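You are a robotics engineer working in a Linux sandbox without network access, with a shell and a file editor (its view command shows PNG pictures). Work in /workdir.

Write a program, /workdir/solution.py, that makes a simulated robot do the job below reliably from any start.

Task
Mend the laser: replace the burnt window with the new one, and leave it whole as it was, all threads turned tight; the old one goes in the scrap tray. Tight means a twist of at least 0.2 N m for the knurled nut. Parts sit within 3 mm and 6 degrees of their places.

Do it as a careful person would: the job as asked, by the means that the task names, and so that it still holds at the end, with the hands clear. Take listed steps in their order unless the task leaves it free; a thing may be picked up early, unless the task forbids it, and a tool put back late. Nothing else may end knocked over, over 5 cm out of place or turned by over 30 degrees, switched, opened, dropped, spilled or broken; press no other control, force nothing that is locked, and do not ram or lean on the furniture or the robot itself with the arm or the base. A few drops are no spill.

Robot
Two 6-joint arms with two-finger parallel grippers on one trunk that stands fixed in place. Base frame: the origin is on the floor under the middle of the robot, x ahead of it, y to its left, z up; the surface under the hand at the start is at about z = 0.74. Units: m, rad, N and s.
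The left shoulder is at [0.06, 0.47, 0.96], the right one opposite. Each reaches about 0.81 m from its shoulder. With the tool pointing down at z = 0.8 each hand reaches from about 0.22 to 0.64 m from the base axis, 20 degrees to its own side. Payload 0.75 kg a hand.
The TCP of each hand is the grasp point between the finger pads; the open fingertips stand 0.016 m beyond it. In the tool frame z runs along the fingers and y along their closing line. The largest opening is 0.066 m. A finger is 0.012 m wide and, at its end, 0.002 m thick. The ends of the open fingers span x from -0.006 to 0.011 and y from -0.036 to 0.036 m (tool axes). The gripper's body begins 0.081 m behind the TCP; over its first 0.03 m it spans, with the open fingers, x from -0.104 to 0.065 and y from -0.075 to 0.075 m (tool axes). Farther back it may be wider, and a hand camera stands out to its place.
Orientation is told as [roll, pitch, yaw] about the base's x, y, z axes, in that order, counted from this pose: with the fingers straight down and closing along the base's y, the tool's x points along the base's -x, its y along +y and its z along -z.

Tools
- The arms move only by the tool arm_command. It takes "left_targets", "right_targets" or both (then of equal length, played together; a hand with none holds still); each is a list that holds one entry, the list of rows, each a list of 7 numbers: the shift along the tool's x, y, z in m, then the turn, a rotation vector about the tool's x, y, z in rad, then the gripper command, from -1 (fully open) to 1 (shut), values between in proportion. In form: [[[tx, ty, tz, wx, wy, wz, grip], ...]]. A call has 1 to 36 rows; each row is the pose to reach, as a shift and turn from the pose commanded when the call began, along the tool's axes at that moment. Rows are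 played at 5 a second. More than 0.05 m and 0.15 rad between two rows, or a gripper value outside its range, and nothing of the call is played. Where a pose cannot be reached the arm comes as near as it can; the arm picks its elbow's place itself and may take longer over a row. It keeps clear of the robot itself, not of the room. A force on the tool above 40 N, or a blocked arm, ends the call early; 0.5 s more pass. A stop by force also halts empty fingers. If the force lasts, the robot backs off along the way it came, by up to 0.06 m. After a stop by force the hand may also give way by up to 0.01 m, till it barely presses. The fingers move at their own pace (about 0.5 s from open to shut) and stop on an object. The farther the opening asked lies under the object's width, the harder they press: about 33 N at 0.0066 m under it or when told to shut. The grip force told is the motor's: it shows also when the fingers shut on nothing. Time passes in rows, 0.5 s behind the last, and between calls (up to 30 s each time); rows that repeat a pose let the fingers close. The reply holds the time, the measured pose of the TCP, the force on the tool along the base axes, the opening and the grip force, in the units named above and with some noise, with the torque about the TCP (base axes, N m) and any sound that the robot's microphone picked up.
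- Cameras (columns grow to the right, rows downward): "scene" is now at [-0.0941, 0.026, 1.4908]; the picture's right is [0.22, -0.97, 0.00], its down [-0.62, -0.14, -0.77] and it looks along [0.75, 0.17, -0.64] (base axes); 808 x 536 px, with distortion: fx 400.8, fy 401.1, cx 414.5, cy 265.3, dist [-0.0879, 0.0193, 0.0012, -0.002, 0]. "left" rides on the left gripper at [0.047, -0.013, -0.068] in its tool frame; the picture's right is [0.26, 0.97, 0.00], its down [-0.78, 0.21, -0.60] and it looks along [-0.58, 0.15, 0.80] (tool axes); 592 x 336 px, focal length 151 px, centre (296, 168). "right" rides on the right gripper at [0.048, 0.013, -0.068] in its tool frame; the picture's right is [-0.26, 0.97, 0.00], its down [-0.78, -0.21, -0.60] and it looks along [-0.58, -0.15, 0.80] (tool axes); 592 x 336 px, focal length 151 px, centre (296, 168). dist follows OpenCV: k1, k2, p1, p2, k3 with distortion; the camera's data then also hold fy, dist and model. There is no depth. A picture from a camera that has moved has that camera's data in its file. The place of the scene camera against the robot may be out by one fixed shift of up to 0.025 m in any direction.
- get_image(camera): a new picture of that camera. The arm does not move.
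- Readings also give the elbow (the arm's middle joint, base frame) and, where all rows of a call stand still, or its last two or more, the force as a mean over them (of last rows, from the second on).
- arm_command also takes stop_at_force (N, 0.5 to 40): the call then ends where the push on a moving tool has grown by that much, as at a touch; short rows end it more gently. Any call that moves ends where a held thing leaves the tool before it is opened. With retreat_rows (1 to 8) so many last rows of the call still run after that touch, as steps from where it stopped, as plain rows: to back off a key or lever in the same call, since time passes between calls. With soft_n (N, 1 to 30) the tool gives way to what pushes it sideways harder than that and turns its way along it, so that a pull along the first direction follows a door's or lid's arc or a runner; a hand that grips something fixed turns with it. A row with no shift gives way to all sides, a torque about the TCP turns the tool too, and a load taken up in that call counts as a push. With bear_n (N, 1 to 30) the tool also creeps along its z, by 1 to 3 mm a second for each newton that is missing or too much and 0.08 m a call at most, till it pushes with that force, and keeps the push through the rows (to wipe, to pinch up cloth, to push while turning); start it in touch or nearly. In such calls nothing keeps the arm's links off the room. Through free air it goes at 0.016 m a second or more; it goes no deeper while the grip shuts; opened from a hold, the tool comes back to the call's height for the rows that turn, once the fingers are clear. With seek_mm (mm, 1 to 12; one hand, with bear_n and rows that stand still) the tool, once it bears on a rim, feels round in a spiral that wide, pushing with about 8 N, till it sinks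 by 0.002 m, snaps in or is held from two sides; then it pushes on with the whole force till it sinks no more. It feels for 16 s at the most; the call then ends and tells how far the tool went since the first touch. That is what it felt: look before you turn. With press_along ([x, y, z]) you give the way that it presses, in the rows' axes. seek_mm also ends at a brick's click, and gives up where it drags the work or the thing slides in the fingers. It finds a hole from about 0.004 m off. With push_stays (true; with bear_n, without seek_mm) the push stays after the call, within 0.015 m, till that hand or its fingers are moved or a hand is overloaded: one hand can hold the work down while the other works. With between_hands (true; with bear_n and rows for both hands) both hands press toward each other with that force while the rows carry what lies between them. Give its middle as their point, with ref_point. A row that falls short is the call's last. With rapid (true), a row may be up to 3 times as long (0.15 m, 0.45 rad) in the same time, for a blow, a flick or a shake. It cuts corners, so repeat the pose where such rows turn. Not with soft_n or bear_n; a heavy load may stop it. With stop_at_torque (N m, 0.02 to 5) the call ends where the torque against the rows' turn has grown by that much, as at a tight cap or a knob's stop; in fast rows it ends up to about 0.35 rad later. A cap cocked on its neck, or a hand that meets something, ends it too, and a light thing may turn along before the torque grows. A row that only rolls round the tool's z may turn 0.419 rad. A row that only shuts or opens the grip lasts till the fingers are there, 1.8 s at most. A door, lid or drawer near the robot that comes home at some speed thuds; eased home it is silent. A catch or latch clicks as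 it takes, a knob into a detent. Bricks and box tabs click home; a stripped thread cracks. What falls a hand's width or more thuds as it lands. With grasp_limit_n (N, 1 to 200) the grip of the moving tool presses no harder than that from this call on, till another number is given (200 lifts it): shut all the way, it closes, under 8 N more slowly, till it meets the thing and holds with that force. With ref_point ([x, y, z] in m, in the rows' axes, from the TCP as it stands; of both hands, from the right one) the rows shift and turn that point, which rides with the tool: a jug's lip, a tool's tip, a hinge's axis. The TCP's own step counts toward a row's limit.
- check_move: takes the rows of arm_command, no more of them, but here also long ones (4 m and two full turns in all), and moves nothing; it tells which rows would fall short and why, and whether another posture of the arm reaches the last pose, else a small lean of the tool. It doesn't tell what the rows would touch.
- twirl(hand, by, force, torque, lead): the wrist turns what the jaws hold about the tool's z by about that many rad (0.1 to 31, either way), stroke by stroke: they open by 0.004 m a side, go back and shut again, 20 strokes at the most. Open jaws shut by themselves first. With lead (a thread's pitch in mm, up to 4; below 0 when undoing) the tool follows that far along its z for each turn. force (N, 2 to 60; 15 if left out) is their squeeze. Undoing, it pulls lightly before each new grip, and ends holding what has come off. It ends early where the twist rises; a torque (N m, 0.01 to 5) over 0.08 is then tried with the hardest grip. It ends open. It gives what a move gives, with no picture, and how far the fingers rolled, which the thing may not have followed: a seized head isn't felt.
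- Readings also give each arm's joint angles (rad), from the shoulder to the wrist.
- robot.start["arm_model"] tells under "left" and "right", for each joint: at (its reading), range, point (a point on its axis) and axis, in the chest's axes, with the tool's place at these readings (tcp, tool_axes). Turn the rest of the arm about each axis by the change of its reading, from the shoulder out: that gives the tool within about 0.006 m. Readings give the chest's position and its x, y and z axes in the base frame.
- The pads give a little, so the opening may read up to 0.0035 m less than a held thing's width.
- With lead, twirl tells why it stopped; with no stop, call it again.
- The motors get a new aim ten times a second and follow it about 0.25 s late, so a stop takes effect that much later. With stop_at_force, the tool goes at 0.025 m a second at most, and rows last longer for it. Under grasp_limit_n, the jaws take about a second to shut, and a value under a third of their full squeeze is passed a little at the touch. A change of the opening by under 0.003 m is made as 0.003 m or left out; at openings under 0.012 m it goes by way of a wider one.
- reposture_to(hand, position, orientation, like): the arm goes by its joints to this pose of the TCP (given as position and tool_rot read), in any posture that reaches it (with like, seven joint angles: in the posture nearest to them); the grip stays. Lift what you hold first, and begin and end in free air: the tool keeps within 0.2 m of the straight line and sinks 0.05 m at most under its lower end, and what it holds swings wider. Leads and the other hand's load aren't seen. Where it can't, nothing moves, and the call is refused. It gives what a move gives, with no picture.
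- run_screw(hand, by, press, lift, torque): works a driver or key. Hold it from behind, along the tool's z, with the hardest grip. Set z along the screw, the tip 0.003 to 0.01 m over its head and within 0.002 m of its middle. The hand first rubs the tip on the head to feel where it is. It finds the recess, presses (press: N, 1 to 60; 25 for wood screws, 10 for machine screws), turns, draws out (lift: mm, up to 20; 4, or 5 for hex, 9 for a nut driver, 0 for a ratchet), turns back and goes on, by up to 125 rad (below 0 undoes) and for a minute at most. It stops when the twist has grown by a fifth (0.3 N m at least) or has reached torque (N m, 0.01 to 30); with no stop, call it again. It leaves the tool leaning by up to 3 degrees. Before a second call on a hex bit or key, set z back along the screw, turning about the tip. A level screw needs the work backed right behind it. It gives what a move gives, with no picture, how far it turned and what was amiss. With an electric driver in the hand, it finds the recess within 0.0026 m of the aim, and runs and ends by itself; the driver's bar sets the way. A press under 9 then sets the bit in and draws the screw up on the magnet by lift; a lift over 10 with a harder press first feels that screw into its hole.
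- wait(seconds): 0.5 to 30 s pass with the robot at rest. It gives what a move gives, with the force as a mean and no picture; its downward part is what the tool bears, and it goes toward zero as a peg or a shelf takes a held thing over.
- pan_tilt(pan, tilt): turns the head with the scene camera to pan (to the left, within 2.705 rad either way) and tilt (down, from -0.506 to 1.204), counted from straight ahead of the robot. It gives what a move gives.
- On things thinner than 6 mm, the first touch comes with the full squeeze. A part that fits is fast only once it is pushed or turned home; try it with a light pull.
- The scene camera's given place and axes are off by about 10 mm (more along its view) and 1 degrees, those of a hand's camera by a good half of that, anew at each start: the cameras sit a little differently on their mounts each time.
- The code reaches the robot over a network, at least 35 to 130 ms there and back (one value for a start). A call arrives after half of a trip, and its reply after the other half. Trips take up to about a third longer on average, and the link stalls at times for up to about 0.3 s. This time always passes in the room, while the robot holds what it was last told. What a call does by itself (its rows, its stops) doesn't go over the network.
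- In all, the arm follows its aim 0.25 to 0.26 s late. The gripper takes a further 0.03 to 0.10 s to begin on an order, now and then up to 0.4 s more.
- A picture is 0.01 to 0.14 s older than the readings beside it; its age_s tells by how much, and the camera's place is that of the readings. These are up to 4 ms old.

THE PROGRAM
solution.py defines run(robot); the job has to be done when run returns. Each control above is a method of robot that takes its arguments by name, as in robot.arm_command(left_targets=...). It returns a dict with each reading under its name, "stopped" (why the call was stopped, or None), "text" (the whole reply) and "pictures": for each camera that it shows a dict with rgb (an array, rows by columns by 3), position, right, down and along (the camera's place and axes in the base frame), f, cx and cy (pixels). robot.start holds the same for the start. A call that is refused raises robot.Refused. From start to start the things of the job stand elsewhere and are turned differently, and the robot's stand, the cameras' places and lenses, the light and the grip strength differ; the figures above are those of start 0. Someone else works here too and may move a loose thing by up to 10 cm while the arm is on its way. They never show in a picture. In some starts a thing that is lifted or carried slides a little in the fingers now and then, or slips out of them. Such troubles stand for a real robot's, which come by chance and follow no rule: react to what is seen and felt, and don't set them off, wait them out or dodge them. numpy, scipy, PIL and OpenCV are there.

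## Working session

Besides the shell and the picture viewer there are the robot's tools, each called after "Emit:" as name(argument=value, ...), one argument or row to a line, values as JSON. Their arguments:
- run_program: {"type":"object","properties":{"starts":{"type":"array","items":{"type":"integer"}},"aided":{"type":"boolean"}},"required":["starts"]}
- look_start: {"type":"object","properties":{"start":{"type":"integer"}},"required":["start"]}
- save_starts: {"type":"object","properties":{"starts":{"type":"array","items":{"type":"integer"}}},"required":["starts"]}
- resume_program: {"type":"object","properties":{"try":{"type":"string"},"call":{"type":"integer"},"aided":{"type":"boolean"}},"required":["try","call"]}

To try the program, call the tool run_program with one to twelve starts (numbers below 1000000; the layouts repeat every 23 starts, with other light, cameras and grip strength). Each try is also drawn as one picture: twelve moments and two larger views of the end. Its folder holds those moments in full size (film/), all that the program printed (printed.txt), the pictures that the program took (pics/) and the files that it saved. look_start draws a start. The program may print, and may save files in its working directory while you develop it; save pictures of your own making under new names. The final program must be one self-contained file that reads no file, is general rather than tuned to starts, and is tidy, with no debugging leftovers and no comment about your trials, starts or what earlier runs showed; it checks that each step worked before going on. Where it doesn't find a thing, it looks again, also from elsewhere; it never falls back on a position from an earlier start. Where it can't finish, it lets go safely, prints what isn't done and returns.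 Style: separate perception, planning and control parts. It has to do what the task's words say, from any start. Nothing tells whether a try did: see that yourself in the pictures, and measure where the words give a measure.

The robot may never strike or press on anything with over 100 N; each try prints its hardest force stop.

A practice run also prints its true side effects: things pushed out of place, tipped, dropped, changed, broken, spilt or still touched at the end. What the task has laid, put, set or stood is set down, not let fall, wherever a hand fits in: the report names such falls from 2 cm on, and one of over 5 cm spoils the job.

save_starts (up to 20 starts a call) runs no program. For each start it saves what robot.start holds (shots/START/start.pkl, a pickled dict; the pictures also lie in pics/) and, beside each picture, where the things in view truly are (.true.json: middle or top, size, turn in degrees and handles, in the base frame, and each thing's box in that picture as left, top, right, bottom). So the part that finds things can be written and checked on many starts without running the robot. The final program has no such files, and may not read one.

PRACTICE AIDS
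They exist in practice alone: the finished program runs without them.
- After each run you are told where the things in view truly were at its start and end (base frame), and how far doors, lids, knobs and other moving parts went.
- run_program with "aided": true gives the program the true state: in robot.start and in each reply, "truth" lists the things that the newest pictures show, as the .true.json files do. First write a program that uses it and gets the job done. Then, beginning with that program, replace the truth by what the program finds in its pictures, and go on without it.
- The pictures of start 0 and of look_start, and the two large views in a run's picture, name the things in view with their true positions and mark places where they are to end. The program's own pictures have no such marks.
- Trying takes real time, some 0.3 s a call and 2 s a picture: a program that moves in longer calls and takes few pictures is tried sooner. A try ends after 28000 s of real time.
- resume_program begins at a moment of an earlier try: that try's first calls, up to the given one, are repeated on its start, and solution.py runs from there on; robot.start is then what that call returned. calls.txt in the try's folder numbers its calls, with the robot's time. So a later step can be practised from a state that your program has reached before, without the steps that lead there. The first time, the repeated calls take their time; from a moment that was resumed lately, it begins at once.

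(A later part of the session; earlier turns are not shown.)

```bash
cd /workdir; ls dev dev/src; wc -l dev/src/* dev/*.py
```

```text
dev:
Ts.pkl
cams6.pkl
dbg.py
exp1.py
exp2.py
exp3.py
fing.pkl
fing.py
fing2.py
fr.py
fr2.py
fr3.py
g.pkl
geo1.py
geo2.py
geo3.py
he.py
kin.py
lib0.py
mk.sh
mont.py
mount.pkl
pnp0.py
src
st.py
st2.py
t1.py
trk.py
x0.py
x1.py
zoom.py

dev/src:
a_geom.py
b_model.py
c_view.py
e_chain.py
f_arm.py
  172 dev/src/a_geom.py
   61 dev/src/b_model.py
  206 dev/src/c_view.py
  133 dev/src/e_chain.py
  191 dev/src/f_arm.py
   34 dev/dbg.py
    8 dev/exp1.py
   14 dev/exp2.py
   20 dev/exp3.py
   19 dev/fing.py
   54 dev/fing2.py
   16 dev/fr.py
   20 dev/fr2.py
   13 dev/fr3.py
   48 dev/geo1.py
   24 dev/geo2.py
   17 dev/geo3.py
   19 dev/he.py
   24 dev/kin.py
   45 dev/lib0.py
   18 dev/mont.py
   26 dev/pnp0.py
    1 dev/st.py
    1 dev/st2.py
   24 dev/t1.py
   89 dev/trk.py
  120 dev/x0.py
    9 dev/x1.py
   16 dev/zoom.py
 1442 total
```

```bash
cd /workdir; cat dev/src/a_geom.py dev/src/b_model.py dev/src/c_view.py
```

```text
import cv2
import numpy as np
from scipy.spatial import ConvexHull
from scipy.spatial.transform import Rotation

MM = 0.001
DEG = np.pi / 180
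UP = np.array([0.0, 0.0, 1.0])
TOOL_DOWN = np.diag([-1.0, 1.0, -1.0])


class Trouble(Exception):
    """A step did not work out."""


# ======================================================================
# Geometry
# ======================================================================

def turn(vector):
    return Rotation.from_rotvec(vector).as_matrix()


def turn_of(matrix):
    return Rotation.from_matrix(matrix).as_rotvec()


def pose(place=(0, 0, 0), axes=np.eye(3)):
    out = np.eye(4)
    out[:3, :3], out[:3, 3] = axes, place
    return out


def level_pose(place, yaw=0.0):
    return pose(place, turn(UP * yaw))


def inverse(T):
    return pose(-T[:3, :3].T @ T[:3, 3], T[:3, :3].T)


def carry(T, points):
    return np.asarray(points, float) @ T[:3, :3].T + T[:3, 3]


def shifted(T, by):
    return pose(T[:3, 3] + by, T[:3, :3])


def gap(T, goal):
    """The shift and the turn that lead from one pose to another."""
    return goal[:3, 3] - T[:3, 3], turn_of(goal[:3, :3] @ T[:3, :3].T)


def nearest_turn(matrix):
    u, _, v = np.linalg.svd(matrix)
    return u @ v


def yaw_of(T):
    return np.arctan2(T[1, 0], T[0, 0])


def tilt_of(T):
    return np.arccos(np.clip(T[2, 2], -1, 1))


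def unit(vector):
    return np.asarray(vector, float) / max(np.linalg.norm(vector), 1e-12)


def wrap(angle, period=2 * np.pi):
    return (angle + period / 2) % period - period / 2


def line_marks(start, end, count):
    """Points along a straight edge, with their tangents."""
    start, end = np.array(start, float), np.array(end, float)
    share = (np.arange(count) + 0.5) / count
    return start + share[:, None] * (end - start), np.tile(unit(end - start), (count, 1))


def ring_marks(centre, radius, count):
    """Points around a level circle, with their tangents."""
    angle = (np.arange(count) + 0.5) * 2 * np.pi / count
    cos, sin = np.cos(angle), np.sin(angle)
    return np.array(centre) + radius * np.c_[cos, sin, 0 * cos], np.c_[-sin, cos, 0 * cos]


class Hull:
    """A convex solid that hides what lies behind it; margin swells it."""

    def __init__(self, corners, margin):
        self.planes = np.unique(ConvexHull(corners).equations.round(7), axis=0)
        self.planes[:, 3] -= margin

    def marks(self, eye):
        return []

    def hides(self, eye, points):
        rate = (points - eye) @ self.planes[:, :3].T
        rate = np.where(abs(rate) < 1e-12, 1e-12, rate)
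        cut = -(self.planes[:, :3] @ eye + self.planes[:, 3]) / rate
        enter = np.where(rate < 0, cut, 0).max(axis=1)
        leave = np.where(rate > 0, cut, 1).min(axis=1)
        return np.maximum(enter, 0) < np.minimum(leave, 1)


class Box(Hull):
    """A box about the z axis, with so many marks on its x, y and z edges."""

    def __init__(self, half_x, half_y, low, high, counts=(12, 26, 3)):
        bounds = [(-half_x, half_x), (-half_y, half_y), (low, high)]
        corners = np.array(np.meshgrid(*bounds, indexing="ij")).reshape(3, -1).T
        super().__init__(corners, -0.3 * MM)
        self.edges = [line_marks(corners[i], corners[i + bit], count)
                      for bit, count in zip((4, 2, 1), counts) for i in range(8)
                      if count and not i & bit]

    def marks(self, eye):
        return self.edges


class Cone:
    """An upright cylinder or cut cone."""

    def __init__(self, centre, low, high, radius, top_radius=None, counts=(28, 6)):
        self.centre, self.low, self.high = np.array(centre, float), low, high
        self.radius, self.top_radius = radius, top_radius or radius
        self.slope = (self.top_radius - radius) / (high - low)
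        self.counts = counts

    def marks(self, eye):
        out = [ring_marks((*self.centre, self.low), self.radius, self.counts[0]),
               ring_marks((*self.centre, self.high), self.top_radius, self.counts[0])]
        away = eye[:2] - self.centre
        cos = (self.radius + self.slope * (eye[2] - self.low)) / max(np.linalg.norm(away), 1e-6)
        if abs(cos) < 1:
            for angle in np.arctan2(away[1], away[0]) + np.arccos(cos) * np.array([-1, 1]):
                way = np.array([np.cos(angle), np.sin(angle)])
                out.append(line_marks((*self.centre + self.radius * way, self.low),
                                      (*self.centre + self.top_radius * way, self.high),
                                      self.counts[1]))
        return out

    def hides(self, eye, points):
        skin = 0.3 * MM
        ray = points - eye
        rise = np.where(abs(ray[:, 2]) < 1e-9, 1e-9, ray[:, 2])
        ends = np.sort(np.clip((np.array([[self.low + skin], [self.high - skin]]) - eye[2]) / rise, 0, 1), 0)
        radius = self.radius - skin + self.slope * (eye[2] - self.low)
        away = eye[:2] - self.centre
        a = (ray[:, :2] ** 2).sum(axis=1) - (self.slope * rise) ** 2
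        b = ray[:, :2] @ away - radius * self.slope * rise
        at = np.vstack([ends, np.clip(-b / np.maximum(a, 1e-12), *ends)])
        inside = (a * at ** 2 + 2 * b * at + away @ away - radius ** 2).min(axis=0) < 0
        return inside & (ends[1] > ends[0])


class Drawing:
    """Edges on a surface: holes, labels."""

    def __init__(self, *edges):
        self.edges = list(edges)

    def marks(self, eye):
        return self.edges

    def hides(self, eye, points):
        return np.zeros(len(points), bool)


# ======================================================================
# What the things look like. Each has its origin in the middle of its
# underside, z up and y along its length.
# ======================================================================

TABLE_Z = 0.74
STUD_Y = 48 * MM
BODY_TOP = 80 * MM
STUD_TOP = 125 * MM
PLATE_X, PLATE_Y = 22 * MM, 60 * MM
NUT_NECK, NUT_HEIGHT, NUT_RADIUS = 13 * MM, 25.6 * MM, 12.7 * MM


def plate_shape(thickness, *extras):
    holes = [ring_marks((0, y, thickness), 4 * MM, 10) for y in (-STUD_Y, STUD_Y)]
    return [Box(PLATE_X, PLATE_Y, 0, thickness), Drawing(*holes), *extras]


def body_shape():
    label = np.array([(-25.5, -43.4, 43.4), (-25.5, 43.4, 43.4), (-25.5, 43.4, 69.8), (-25.5, -43.4, 69.8)]) * MM
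    shape = [Box(49.2 * MM, 84.2 * MM, 0, 9.6 * MM, (24, 36, 0)),
             Box(25.4 * MM, 60.3 * MM, 9.6 * MM, BODY_TOP, (12, 26, 12)),
             Box(35.3 * MM, 44.4 * MM, 9.6 * MM, 35.6 * MM, (14, 14, 3)),
             Drawing(*[line_marks(label[i - 1], label[i], (5, 20)[i % 2]) for i in range(4)])]
    shape += [Cone((x * 38.2 * MM, y * 75 * MM), 9.6 * MM, 14.8 * MM, 4.2 * MM, counts=(8, 1))
              for x in (-1, 1) for y in (-1, 1)]
    return shape


BODY = body_shape()
WINDOW = plate_shape(13 * MM)
BLOCK = plate_shape(14.8 * MM)
NOZZLE = plate_shape(7.2 * MM, Cone((0, 0), 7.2 * MM, 35.2 * MM, 16 * MM, 6.7 * MM))
NUT = [Cone((0, 0), 0, NUT_NECK, 6.7 * MM, counts=(12, 4)),
       Cone((0, 0), NUT_NECK, NUT_HEIGHT, NUT_RADIUS, counts=(36, 6))]

# A finger in the tool frame, y counted outward from its pad: the two corners
# of its end, then points on its far edge and on its back.
FINGER = np.array([(8.3, 0.5, 16.5), (-1.3, 0.1, 15.3), (-25.6, 6.7, -51.8), (18.7, 25.8, -37.9)]) * MM
FINGER_BLADE = np.vstack([FINGER, np.array([(18.7, 2, -37.9), (-25.6, 30, -51.8)]) * MM])
FINGER_ROOT = np.array([(x, y, z) for y in (3, 31) for x, z in
                        ((16, -30), (25, -36), (25, -50), (5, -85), (-30, -85), (-27, -52))]) * MM


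def finger_shape(opening):
    return [Hull((part + (0, opening / 2, 0)) * (1, side, 1), 1.2 * MM)
            for part in (FINGER_BLADE, FINGER_ROOT) for side in (-1, 1)]


def finger_marks(opening):
    """Marks on the fingers' outline; the tangents run with the dark side on one hand."""
    edges = []
    for side in (-1, 1):
        corner = (FINGER + (0, opening / 2, 0)) * (1, side, 1)
        for i, j, count, begin, end in ((0, 1, 5, 0.2, 0.8), (1, 2, 24, 0.04, 0.9), (3, 0, 16, 0.3, 0.95)):
            run = corner[j] - corner[i]
            points, tangents = line_marks(corner[i] + begin * run, corner[i] + end * run, count)
            edges.append((points, tangents * side))
    return [np.vstack(part) for part in zip(*edges)]


# ======================================================================
# Perception: fitting shapes to the edges in a picture
# ======================================================================

def camera_pose(picture):
    return pose(picture["position"], nearest_turn(np.array([picture["right"], picture["down"], picture["along"]]).T))


class View:
    """One picture, the pose of its camera and the things known to block its sight."""

    def __init__(self, picture, camera, screens=()):
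        self.rgb = np.asarray(picture["rgb"])
        self.camera, self.screens = camera, list(screens)
        self.focal = np.array([picture["f"], picture.get("fy", picture["f"])], float)
        self.centre = np.array([picture["cx"], picture["cy"]]) - 0.5
        self.warp = np.array(picture.get("dist", np.zeros(5)), float)
        self.size = np.array(self.rgb.shape[1::-1])
        level = max(np.percentile(self.rgb[::4, ::4].mean(axis=2), 80), 30.0)
        self.tone = cv2.GaussianBlur(np.sqrt(self.rgb.astype(np.float32) * np.float32(0.6 / level) + 0.01), (0, 0), 0.6)
        self._ridges = None

    def pixels(self, points):
        """Where points of the camera frame show."""
        flat = points[..., :2] / np.maximum(points[..., 2:], 1e-4)
        if self.warp.any():
            k1, k2, p1, p2, k3 = self.warp
            x, y = np.clip(flat[..., 0], -3, 3), np.clip(flat[..., 1], -3, 3)
            r2 = x * x + y * y
            swell = 1 + r2 * (k1 + r2 * (k2 + r2 * k3))
            flat = np.stack([x * swell + 2 * p1 * x * y + p2 * (r2 + 2 * x * x),
                             y * swell + p1 * (r2 + 2 * y * y) + 2 * p2 * x * y], -1)
        return flat * self.focal + self.centre

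    def project(self, points):
        return self.pixels(carry(inverse(self.camera), points))

    def normals(self, points, tangents):
        run = self.pixels(points + 1e-5 * tangents) - self.pixels(points)
        run /= np.linalg.norm(run, axis=-1, keepdims=True) + 1e-15
        return np.stack([-run[..., 1], run[..., 0]], -1)

    def shows(self, points, screens=()):
        """Which points are in the picture and behind nothing."""
        eye = self.camera[:3, 3]
        local = carry(inverse(self.camera), points)
        at = self.pixels(local)
        clear = (local[:, 2] > 0.01) & (at > 3).all(axis=1) & (at < self.size - 4).all(axis=1)
        for shape, T in self.screens + list(screens):
            back = inverse(T)
            for solid in shape:
                clear[clear] = ~solid.hides(carry(back, eye), carry(back, points[clear]))
        return clear

    def marks(self, things):
        """The edge points of (shape, pose) pairs that can be seen, with their tangents."""
        points, tangents = [], []
        for shape, T in things:
            eye = carry(inverse(T), self.camera[:3, 3])
            for edge in (edge for solid in shape for edge in solid.marks(eye)):
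                points.append(carry(T, edge[0]))
                tangents.append(edge[1] @ T[:3, :3].T)
        points, tangents = np.vstack(points), np.vstack(tangents)
        clear = self.shows(points, things)
        return points[clear], tangents[clear]

    def edges_across(self, at, normals, reach, rising=False):
        """Offsets and strengths of the edges along each normal; rising keeps dark-to-light ones."""
        steps = np.arange(-reach - 0.5, reach + 0.6, 0.5)
        along = np.c_[-normals[:, 1], normals[:, 0]]
        profile = 0
        for side in (-1, 0, 1):
            grid = (at[:, None] + steps[:, None] * normals[:, None] + side * along[:, None]).astype(np.float32)
            profile = profile + cv2.remap(self.tone, grid[..., 0], grid[..., 1], cv2.INTER_LINEAR,
                                          borderMode=cv2.BORDER_REPLICATE)
        slope = (profile[:, 2:] - profile[:, :-2]) / 3
        slope = slope.mean(axis=2) if rising else np.linalg.norm(slope, axis=2)
        before, peak, after = slope[:, :-2], slope[:, 1:-1], slope[:, 2:]
        found = (peak > before) & (peak >= after) & (peak > 0.015)
        offset = steps[2:-2] + 0.25 * (before - after) / np.minimum(before - 2 * peak + after, -1e-9)
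        return np.where(found, offset, 1e3), np.where(found, np.minimum(peak / 0.06, 1), 0)

    def ridges(self):
        """Blurred edge strength for eight directions of the normal."""
        if self._ridges is None:
            dx, dy = (cv2.Sobel(self.tone, cv2.CV_32F, *order, scale=1 / 8) for order in ((1, 0), (0, 1)))
            xx, xy, yy = (dx * dx).sum(axis=2), (dx * dy).sum(axis=2), (dy * dy).sum(axis=2)
            strength = np.clip((np.sqrt(xx + yy) - 0.012) / 0.04, 0, 1)
            angle = np.arctan2(2 * xy, xx - yy) / 2
            self._ridges = np.array([cv2.GaussianBlur(strength * np.cos(angle - k * np.pi / 8) ** 16, (0, 0), 2.0)
                                     for k in range(8)])
        return self._ridges


class Fit:
    """Slides a rigid group of things until its edges lie on those of a view.

    The group turns about and shifts along the axes of pivot; doubt holds the
    standard deviations of those three turns and three shifts. Afterwards
    motion is the correction found, score the share of marks that met an edge
    and count the number of marks in sight.
    """

    NOISE_PX = 2.0

    def __init__(self, view, things, pivot, doubt, tries=4):
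        self.view, self.things, self.pivot = view, things, pivot
        self.doubt = np.array(doubt, float)
        self.motion, self.score, self.count = np.eye(4), 0.0, 0
        self.spread = self.doubt
        trials = [self._refine(start, (2.5, 1.8, 1.2)) for start in self._starts(tries)]
        trials = [trial for trial in trials if trial]
        best = trials and self._refine(max(trials, key=self._merit)[0], (1.2, 0.9, 0.8))
        if best:
            self.change, self.score, self.count, self.spread = best
            self.motion = self._motion(self.change)

    def _motion(self, change):
        return self.pivot @ pose(change[3:], turn(change[:3])) @ inverse(self.pivot)

    def _merit(self, trial):
        return trial[1] - 0.004 * ((trial[0] / self.doubt) ** 2).sum()

    def _marks(self, change):
        motion = self._motion(change)
        return self.view.marks([(shape, motion @ T) for shape, T in self.things])

    def _starts(self, tries):
        """The prior guess, and the best distinct ones of many guesses around it."""
        starts = [np.zeros(6)]
        points, tangents = self._marks(starts[0])
        if tries < 2 or len(points) < 12:
            return starts
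        view, dice = self.view, np.random.default_rng(1)
        few = dice.permutation(len(points))[:160]
        to_camera = inverse(view.camera)
        normals = view.normals(carry(to_camera, points[few]), tangents[few] @ to_camera[:3, :3].T)
        layer = np.round(np.arctan2(normals[:, 1], normals[:, 0]) * 8 / np.pi).astype(int) % 8
        local = carry(inverse(self.pivot), points[few])
        guesses = dice.normal(size=(400 * tries, 6)) * self.doubt * 1.2
        for narrowing in (0.35, 0.15, 0):
            moved = local @ turn(guesses[:, :3]).transpose(0, 2, 1) + guesses[:, None, 3:]
            at = view.pixels(carry(to_camera @ self.pivot, moved))
            cell = np.clip(np.round(at), 0, view.size - 1).astype(int)
            merit = view.ridges()[layer, cell[..., 1], cell[..., 0]].mean(axis=1)
            order = np.argsort(0.001 * ((guesses / self.doubt) ** 2).sum(axis=1) - merit)
            if narrowing:
                kept = guesses[order[:10 * tries]]
                spawn = np.repeat(kept, 20, axis=0)
                guesses = np.vstack([kept, spawn + dice.normal(size=spawn.shape) * self.doubt * narrowing])
        chosen = []
        for i in order[:40 * tries]:
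            if len(chosen) < tries and all(np.linalg.norm(at[i] - at[j], axis=1).mean() > 2.5 for j in chosen):
                chosen.append(i)
        return starts + list(guesses[chosen])

    def _edges(self, at, normals, reach):
        return self.view.edges_across(at, normals, reach)

    def _refine(self, change, widths):
        view, to_camera = self.view, inverse(self.view.camera)
        axes = to_camera[:3, :3] @ self.pivot[:3, :3]
        prior = np.diag(self.doubt ** -2.0)
        for width in widths:
            points, tangents = self._marks(change)
            if len(points) < 12:
                return None
            points = carry(to_camera, points)
            normals = view.normals(points, tangents @ to_camera[:3, :3].T)
            offset, strength = self._edges(view.pixels(points), normals, np.ceil(2.5 * width + 1))
            depth = points[:, 2:]
            pull = view.focal[0] / depth * np.c_[normals, -(normals * points[:, :2]).sum(axis=1)[:, None] / depth]
            lever = points - carry(to_camera @ self.pivot, change[3:])
            slopes = np.c_[np.cross(lever, pull) @ axes, pull @ axes]
            step = np.zeros(6)
            for _ in range(4):
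                miss = offset - (slopes @ step)[:, None]
                vote = strength * np.exp(-0.5 * (miss / width) ** 2)
                total = vote.sum(axis=1)
                weighted = slopes.T * (total / (total + 0.2) / self.NOISE_PX ** 2)
                stiffness = weighted @ slopes + prior
                mean_miss = (vote * miss).sum(axis=1) / (total + 1e-9)
                step += np.linalg.solve(stiffness, weighted @ mean_miss - prior @ (change + step))
            change = change + step
        return change, vote.max(axis=1).mean(), len(points), np.sqrt(np.diag(np.linalg.inv(stiffness)))


class FingerFit(Fit):
    """Fits the outline of the dark fingers, with the tool frame as the world."""

    NOISE_PX = 1.0

    def __init__(self, view, opening, doubt):
        self.outline = finger_marks(opening)
        super().__init__(view, [], view.camera, doubt, tries=6)

    def _marks(self, change):
        motion = self._motion(change)
        points, tangents = carry(motion, self.outline[0]), self.outline[1] @ motion[:3, :3].T
        clear = self.view.shows(points)
        return points[clear], tangents[clear]

    def _edges(self, at, normals, reach):
        return self.view.edges_across(at, normals, reach, rising=True)
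```

```bash
cd /workdir; cat dev/src/e_chain.py dev/src/f_arm.py
```

```text
# ======================================================================
# Planning: what an arm can reach
# ======================================================================

BASE, SHOULDER, ELBOW, ROLL = 0, 1, 2, 5
HAND_LENGTH = 0.1997
FULL_OPENING = 66 * MM


def hand_pose(place, yaw, lean=(0, 0, 0)):
    return pose(place, turn(lean) @ turn(UP * yaw) @ TOOL_DOWN)


def heading(T):
    """Splits a tool's orientation into its yaw and its lean."""
    axis = np.cross(UP, -T[:3, 2])
    lean = unit(axis) * np.arctan2(np.linalg.norm(axis), -T[2, 2])
    return yaw_of(turn(-lean) @ T[:3, :3] @ TOOL_DOWN), lean


def wrist_of(T):
    return T[:3, 3] - HAND_LENGTH * T[:3, 2]


def shares(steps):
    """How much of a move of so many steps is done after each row, easing in and out."""
    speeds = np.ones(int(steps) + 1)
    if steps > 2:
        speeds = np.r_[0.25, 0.5, 0.75, speeds[2:], 0.65, 0.3]
    return np.cumsum(speeds) / speeds.sum()


class Chain:
    """The six turning joints of one arm, as the robot describes them."""

    JOINTS = [0, 1, 3, 4, 5, 6]
    REACH = 0.603

    def __init__(self, start, side):
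        model = start["arm_model"][side]
        chest = pose(start["chest position"], np.array(start["chest axes"]).T)
        self.rest = np.array(model["at"])[self.JOINTS]
        self.range = np.array(model["range"])[self.JOINTS]
        self.points = carry(chest, np.array(model["point"])[self.JOINTS])
        self.axes = np.array([unit(chest[:3, :3] @ model["axis"][j]) for j in self.JOINTS])
        self.home = chest @ pose(model["tcp"], nearest_turn(np.array(model["tool_axes"]).T))
        self.shoulder, self.sign = self.points[SHOULDER], 1 if side == "left" else -1

    def tool(self, angles):
        """The tool's pose, and how it shifts and turns with each joint."""
        T, axes, points = np.eye(4), [], []
        for axis, point, spin in zip(self.axes, self.points, turn(self.axes * (angles - self.rest)[:, None])):
            axes.append(T[:3, :3] @ axis)
            points.append(carry(T, point))
            T = T @ pose(point - spin @ point, spin)
        T = T @ self.home
        return T, np.vstack([np.cross(axes, T[:3, 3] - np.array(points)).T, np.array(axes).T])

    def solve(self, goal, angles):
        """The joint angles for a pose, in the posture of the given ones."""
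        for _ in range(40):
            T, rates = self.tool(angles)
            miss = np.concatenate(gap(T, goal))
            if abs(miss).max() < 1e-5:
                break
            step = np.linalg.solve(rates.T @ rates + 1e-6 * np.eye(6), rates.T @ miss)
            angles = angles + step / max(1, abs(step).max() / 0.25)
            angles[ELBOW] = max(angles[ELBOW], 0.3)
        return angles

    def with_shoulder(self, angles, shoulder):
        """The same place of the tool from another shoulder angle, at the cost of a slight tilt."""
        rates = self.tool(angles)[1] * np.array([1, 1, 1, 0.02, 0.02, 0.02])[:, None]
        change = shoulder - angles[SHOULDER]
        others = np.linalg.lstsq(np.delete(rates, SHOULDER, axis=1), -rates[:, SHOULDER] * change, rcond=None)[0]
        return angles + np.insert(others, SHOULDER, change)

    def arc(self, angles, shoulder, elbow):
        """Poses along a turn of shoulder and elbow, with the hand's orientation kept."""
        start = self.tool(angles)[0]
        change = np.array([0, shoulder, elbow, 0, 0, 0])
        return [shifted(start, wrist_of(self.tool(angles + share * change)[0]) - wrist_of(start))
                for share in shares(max(abs(shoulder) / 0.035, abs(elbow) / 0.07))]

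    def tuck(self, T, by):
        """Poses that swing the hand toward the shoulder about the wrist."""
        axis = unit(np.cross(UP, wrist_of(T) - self.shoulder))
        about = pose(wrist_of(T))
        return [about @ pose(axes=turn(axis * by * share)) @ inverse(about) @ T for share in shares(by / 0.1)]

    def radius(self, T):
        return np.linalg.norm((T[:3, 3] - self.shoulder)[:2])

    def stretch(self, T):
        return np.linalg.norm(wrist_of(T) - self.shoulder)

    def bearing(self, T):
        away = wrist_of(T) - self.shoulder
        return np.arctan2(-self.sign * away[1], away[0])

    def roll(self, T):
        return wrap(self.bearing(T) + self.sign * heading(T)[0])

    def within_reach(self, T):
        """Leans a pose about its TCP until the wrist can be there."""
        for _ in range(6):
            excess = self.stretch(T) - self.REACH
            if excess < 1e-5:
                break
            axis = np.cross(T[:3, 2], unit(wrist_of(T) - self.shoulder))
            T = pose(T[:3, 3], turn(axis * excess / HAND_LENGTH / max(axis @ axis, 0.2)) @ T[:3, :3])
        return T

    def reaches(self, T, stretch=0.59):
        """Whether a pose leaves every joint some room."""
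        if not 0.2 < self.stretch(T) < stretch or abs(self.roll(T)) > 2.85:
            return False
        angles = self.solve(T, np.array([self.bearing(T), 0.6, 1.2, 0.0, 1.3, self.roll(T)]))
        room = np.minimum(angles - self.range[:, 0], self.range[:, 1] - angles)
        return bool((room > (0.1, 0.04, 0.1, 0.1, 0.1, 0.12)).all())

    def path(self, start, goal, pace):
        """Poses along the straight way, turning as the roll joint allows."""
        (yaw0, lean0), (yaw1, lean1) = heading(start), heading(goal)
        swing = wrap(yaw1 - yaw0)
        needed = self.sign * (self.roll(goal) - self.roll(start) - self.bearing(goal) + self.bearing(start))
        swing += 2 * np.pi * np.round((needed - swing) / (2 * np.pi))
        shift = goal[:3, 3] - start[:3, 3]
        steps = max(np.linalg.norm(shift) / pace, abs(swing) / 0.125, np.linalg.norm(lean1 - lean0) / 0.1)
        return [hand_pose(start[:3, 3] + s * shift, yaw0 + s * swing, lean0 + s * (lean1 - lean0))
                for s in shares(steps)]


# ======================================================================
# Control: one arm
# ======================================================================

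# How fast each joint's lead is learnt: in free air, on the studs, against a stop.
FREE = np.array([0.5, 0.7, 0.35, 0.4, 0.35, 0.4])
GUIDED = np.array([0.0, 0.7, 0.3, 0.0, 0.0, 0.0])
BLOCKED = np.zeros(6)


def grip_for(opening):
    return float(np.clip(1 - 2 * opening / FULL_OPENING, -1, 1))


class Arm:
    """Moves a hand to true poses in spite of soft, sticking joints.

    The motors' readings differ from the truth by twist and offset, which
    sightings keep up to date. A joint is ordered past its aim by the sag it has
    shown and, when it has to move, by its play as well. The shoulder can only
    move in jumps, so it stays put while the other joints do the fine work.
    """

    STAY, EASY_ELBOW = 0.011, 1.15
    SAG_PER_KG = np.array([0, -0.03, -0.015, 0, 0, 0])
    PLAY = np.array([0.0015, 0.022, 0.003, 0.003, 0.003, 0.006])
    SMALLEST = np.array([0.0006, 0.003, 0.002, 0.002, 0.002, 0.003])

    def __init__(self, robot, side):
        self.robot, self.side, self.chain = robot, side, Chain(robot.start, side)
        self.twist, self.offset = np.eye(3), np.zeros(3)
        self.mount, self.grip, self.mass = None, -1.0, 0.0
        self.sag, self.play = np.array([0, -0.022, 0, 0, 0, 0]), self.PLAY.copy()
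        self._note(robot.start)
        self.order, self.aim = self.angles, self.angles

    def _note(self, reply):
        def value(name):
            return np.array(reply[f"{self.side}_{name}"], float)
        self.reading = pose(value("position"), Rotation.from_euler("xyz", value("tool_rot")).as_matrix() @ TOOL_DOWN)
        self.angles = self.chain.solve(self.reading, value("joint angles")[Chain.JOINTS])
        self.opening, self.force = float(value("width")), value("wrist_force")
        self.torque = value("wrist_torque")

    def anchor(self):
        """Makes the commanded pose a known one."""
        self._note(self.robot.reposture_to(
            hand=self.side, position=self.reading[:3, 3].tolist(),
            orientation=Rotation.from_matrix(self.reading[:3, :3] @ TOOL_DOWN).as_euler("xyz").tolist(),
            like=np.insert(self.order, 2, 0.0).tolist()))

    def picture(self):
        return self.robot.get_image(camera=self.side)["pictures"][self.side]

    # ---- readings and truth

    @property
    def tool(self):
        return self.as_true(self.reading)

    def as_true(self, T):
        return pose(T[:3, 3] + self.offset, self.twist @ T[:3, :3])

    def as_read(self, T):
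        return pose(T[:3, 3] - self.offset, self.twist.T @ T[:3, :3])

    def believe(self, tool):
        """Takes tool as the true pose at the present readings."""
        self.twist = tool[:3, :3] @ self.reading[:3, :3].T
        self.offset = tool[:3, 3] - self.reading[:3, 3]

    def reaches(self, T, **limits):
        return self.chain.reaches(self.as_read(T), **limits)

    # ---- joint orders

    def _play(self, orders, grips, **options):
        """Sends joint orders as rows of allowed length; tells whether all were played."""
        rows, last = [], self.order
        for order, grip in zip(orders, grips):
            order = np.clip(order, self.chain.range[:, 0] + 0.005, self.chain.range[:, 1] - 0.005)
            shift, spin = gap(self.chain.tool(last)[0], self.chain.tool(order)[0])
            only_roll = not (order - last)[:ROLL].any()
            count = 1 + int(max(np.linalg.norm(shift) / 0.045, np.linalg.norm(spin) / (0.41 if only_roll else 0.145),
                                abs(order - last)[SHOULDER] / 0.07, abs(order - last)[ELBOW] / 0.1))
            rows += [(last + (order - last) * (i + 1) / count, grip) for i in range(count)]
            last = order
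        while rows:
            count = next((i for i, row in enumerate(rows[:36]) if abs(row[0] - self.order).sum() > 4.5), 36)
            batch, rows = rows[:count], rows[count:]
            back = inverse(self.chain.tool(self.order)[0])
            steps = [(back @ self.chain.tool(order)[0], grip) for order, grip in batch]
            targets = [[float(v) for v in (*T[:3, 3], *turn_of(T[:3, :3]), grip)] for T, grip in steps]
            reply = self.robot.arm_command(**{f"{self.side}_targets": [targets]}, **options)
            self._note(reply)
            self.order, self.grip = batch[-1]
            if reply["stopped"] or "out of reach" in reply["text"]:
                self.order = self.aim = self.angles
                if "torque" not in (reply["stopped"] or ""):
                    raise Trouble(f"the {self.side} arm did not get through")
                return False
        return True

    def _follow(self, poses, learn, stay):
        aims = [self.aim]
        for T in poses:
            aims.append(self.chain.solve(self.chain.within_reach(T), aims[-1]))
        aims, before = np.array(aims[1:]), self.angles
        sinking = aims[:, SHOULDER] - before[SHOULDER]
        if sinking.max() < stay and -sinking.min() < (0.06 if self._strained() else stay):
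            aims = np.array([self.chain.with_shoulder(aim, before[SHOULDER]) for aim in aims])
        orders, reached, ways = [], before, np.zeros(6)
        for aim in aims:
            moves = abs(aim - reached) > self.SMALLEST
            ways, reached = np.where(moves, np.sign(aim - reached), ways), np.where(moves, aim, reached)
            orders.append(aim + self.sag + ways * self.play)
        slack = (orders[0] - aims[0] + before - self.order)[SHOULDER]
        if abs(slack) > 0.015:
            orders.insert(0, self.order + slack * np.eye(6)[SHOULDER])
        self._play(orders, [self.grip] * len(orders))
        self.aim = aims[-1]
        trail = learn * np.clip(self.aim - self.angles, -0.02, 0.02)
        trail[SHOULDER] *= abs(ways[SHOULDER])
        self.sag = np.clip(self.sag + trail * (1 - 0.25 * abs(ways)), -0.08, 0.05)
        self.play = np.clip(self.play + 0.25 * trail * ways, 0.7 * self.PLAY, 1.4 * self.PLAY)

    def _strained(self):
        """Whether the load is too far out for the shoulder to raise it."""
        return self.mass > 0.35 and self.chain.radius(self.reading) > 0.57

    def _draw_in(self, goal):
        """Shortens a long reach by one joint at a time.

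        If the shoulder rises while the nearly straight elbow bends, their
        friction reads as a force that stops the arm.
        """
        aim = self.chain.solve(self.chain.within_reach(goal), self.aim)
        bend = min(aim[ELBOW], self.EASY_ELBOW) - self.aim[ELBOW]
        rise = self.angles[SHOULDER] - aim[SHOULDER]
        if self._strained():
            if rise < 0.06:
                return
            self._follow(self.chain.tuck(self.chain.tool(self.aim)[0], 0.5), BLOCKED, 0.06)
        if bend > 0.05 and rise > 2 * self.STAY:
            spare = min(0.15 * bend, max(self.aim[ELBOW] - 0.45, 0))
            self._follow(self.chain.arc(self.aim, -0.52 * bend, -spare), FREE, 0)
            self._follow(self.chain.arc(self.aim, 0, bend + spare), BLOCKED, 3 * self.STAY)

    def _holding(self):
        """The present order, with the shoulder in the middle of its play."""
        order = self.order.copy()
        order[SHOULDER] = self.aim[SHOULDER] + self.sag[SHOULDER]
        return order

    # ---- moves

    def glide(self, goal, pace=0.03, learn=FREE, stay=STAY):
        """Goes straight to a true pose; the shoulder stays if it would turn by less than stay."""
        if learn is FREE:
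            self._draw_in(self.as_read(goal))
        start = self.chain.tool(self.aim)[0]
        self._follow(self.chain.path(start, self.as_read(goal), pace), learn, stay)

    def settle(self, goal, near=1.0 * MM, height=1.5 * MM, level=1.4 * DEG, rounds=8):
        """Repeats the aim until the readings show the hand there."""
        goal = self.as_true(self.chain.within_reach(self.as_read(goal)))
        for left in range(rounds, -1, -1):
            shift, spin = gap(self.tool, goal)
            if np.linalg.norm(shift[:2]) < near and abs(shift[2]) < height and np.linalg.norm(spin) < level:
                return True
            if left:
                self.glide(goal, pace=0.01)
        return False

    def bear(self, mass):
        """Allows for a load of that mass from now on."""
        self.sag = self.sag + (mass - self.mass) * self.SAG_PER_KG
        self.mass = mass

    def open_to(self, opening, **options):
        self._play([self._holding()] * 2, [grip_for(opening)] * 2, **options)

    def spin(self, by, step=0.4, **options):
        """Rolls the hand about its own axis, clockwise as seen from behind."""
        count = int(abs(by) / step) + 1
        change = -self.chain.sign * by * np.eye(6)[ROLL]
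        self.aim = self.aim + change
        orders = [self._holding() + change * i / count for i in range(count + 1)]
        return self._play(orders, [self.grip] * len(orders), **options)
```

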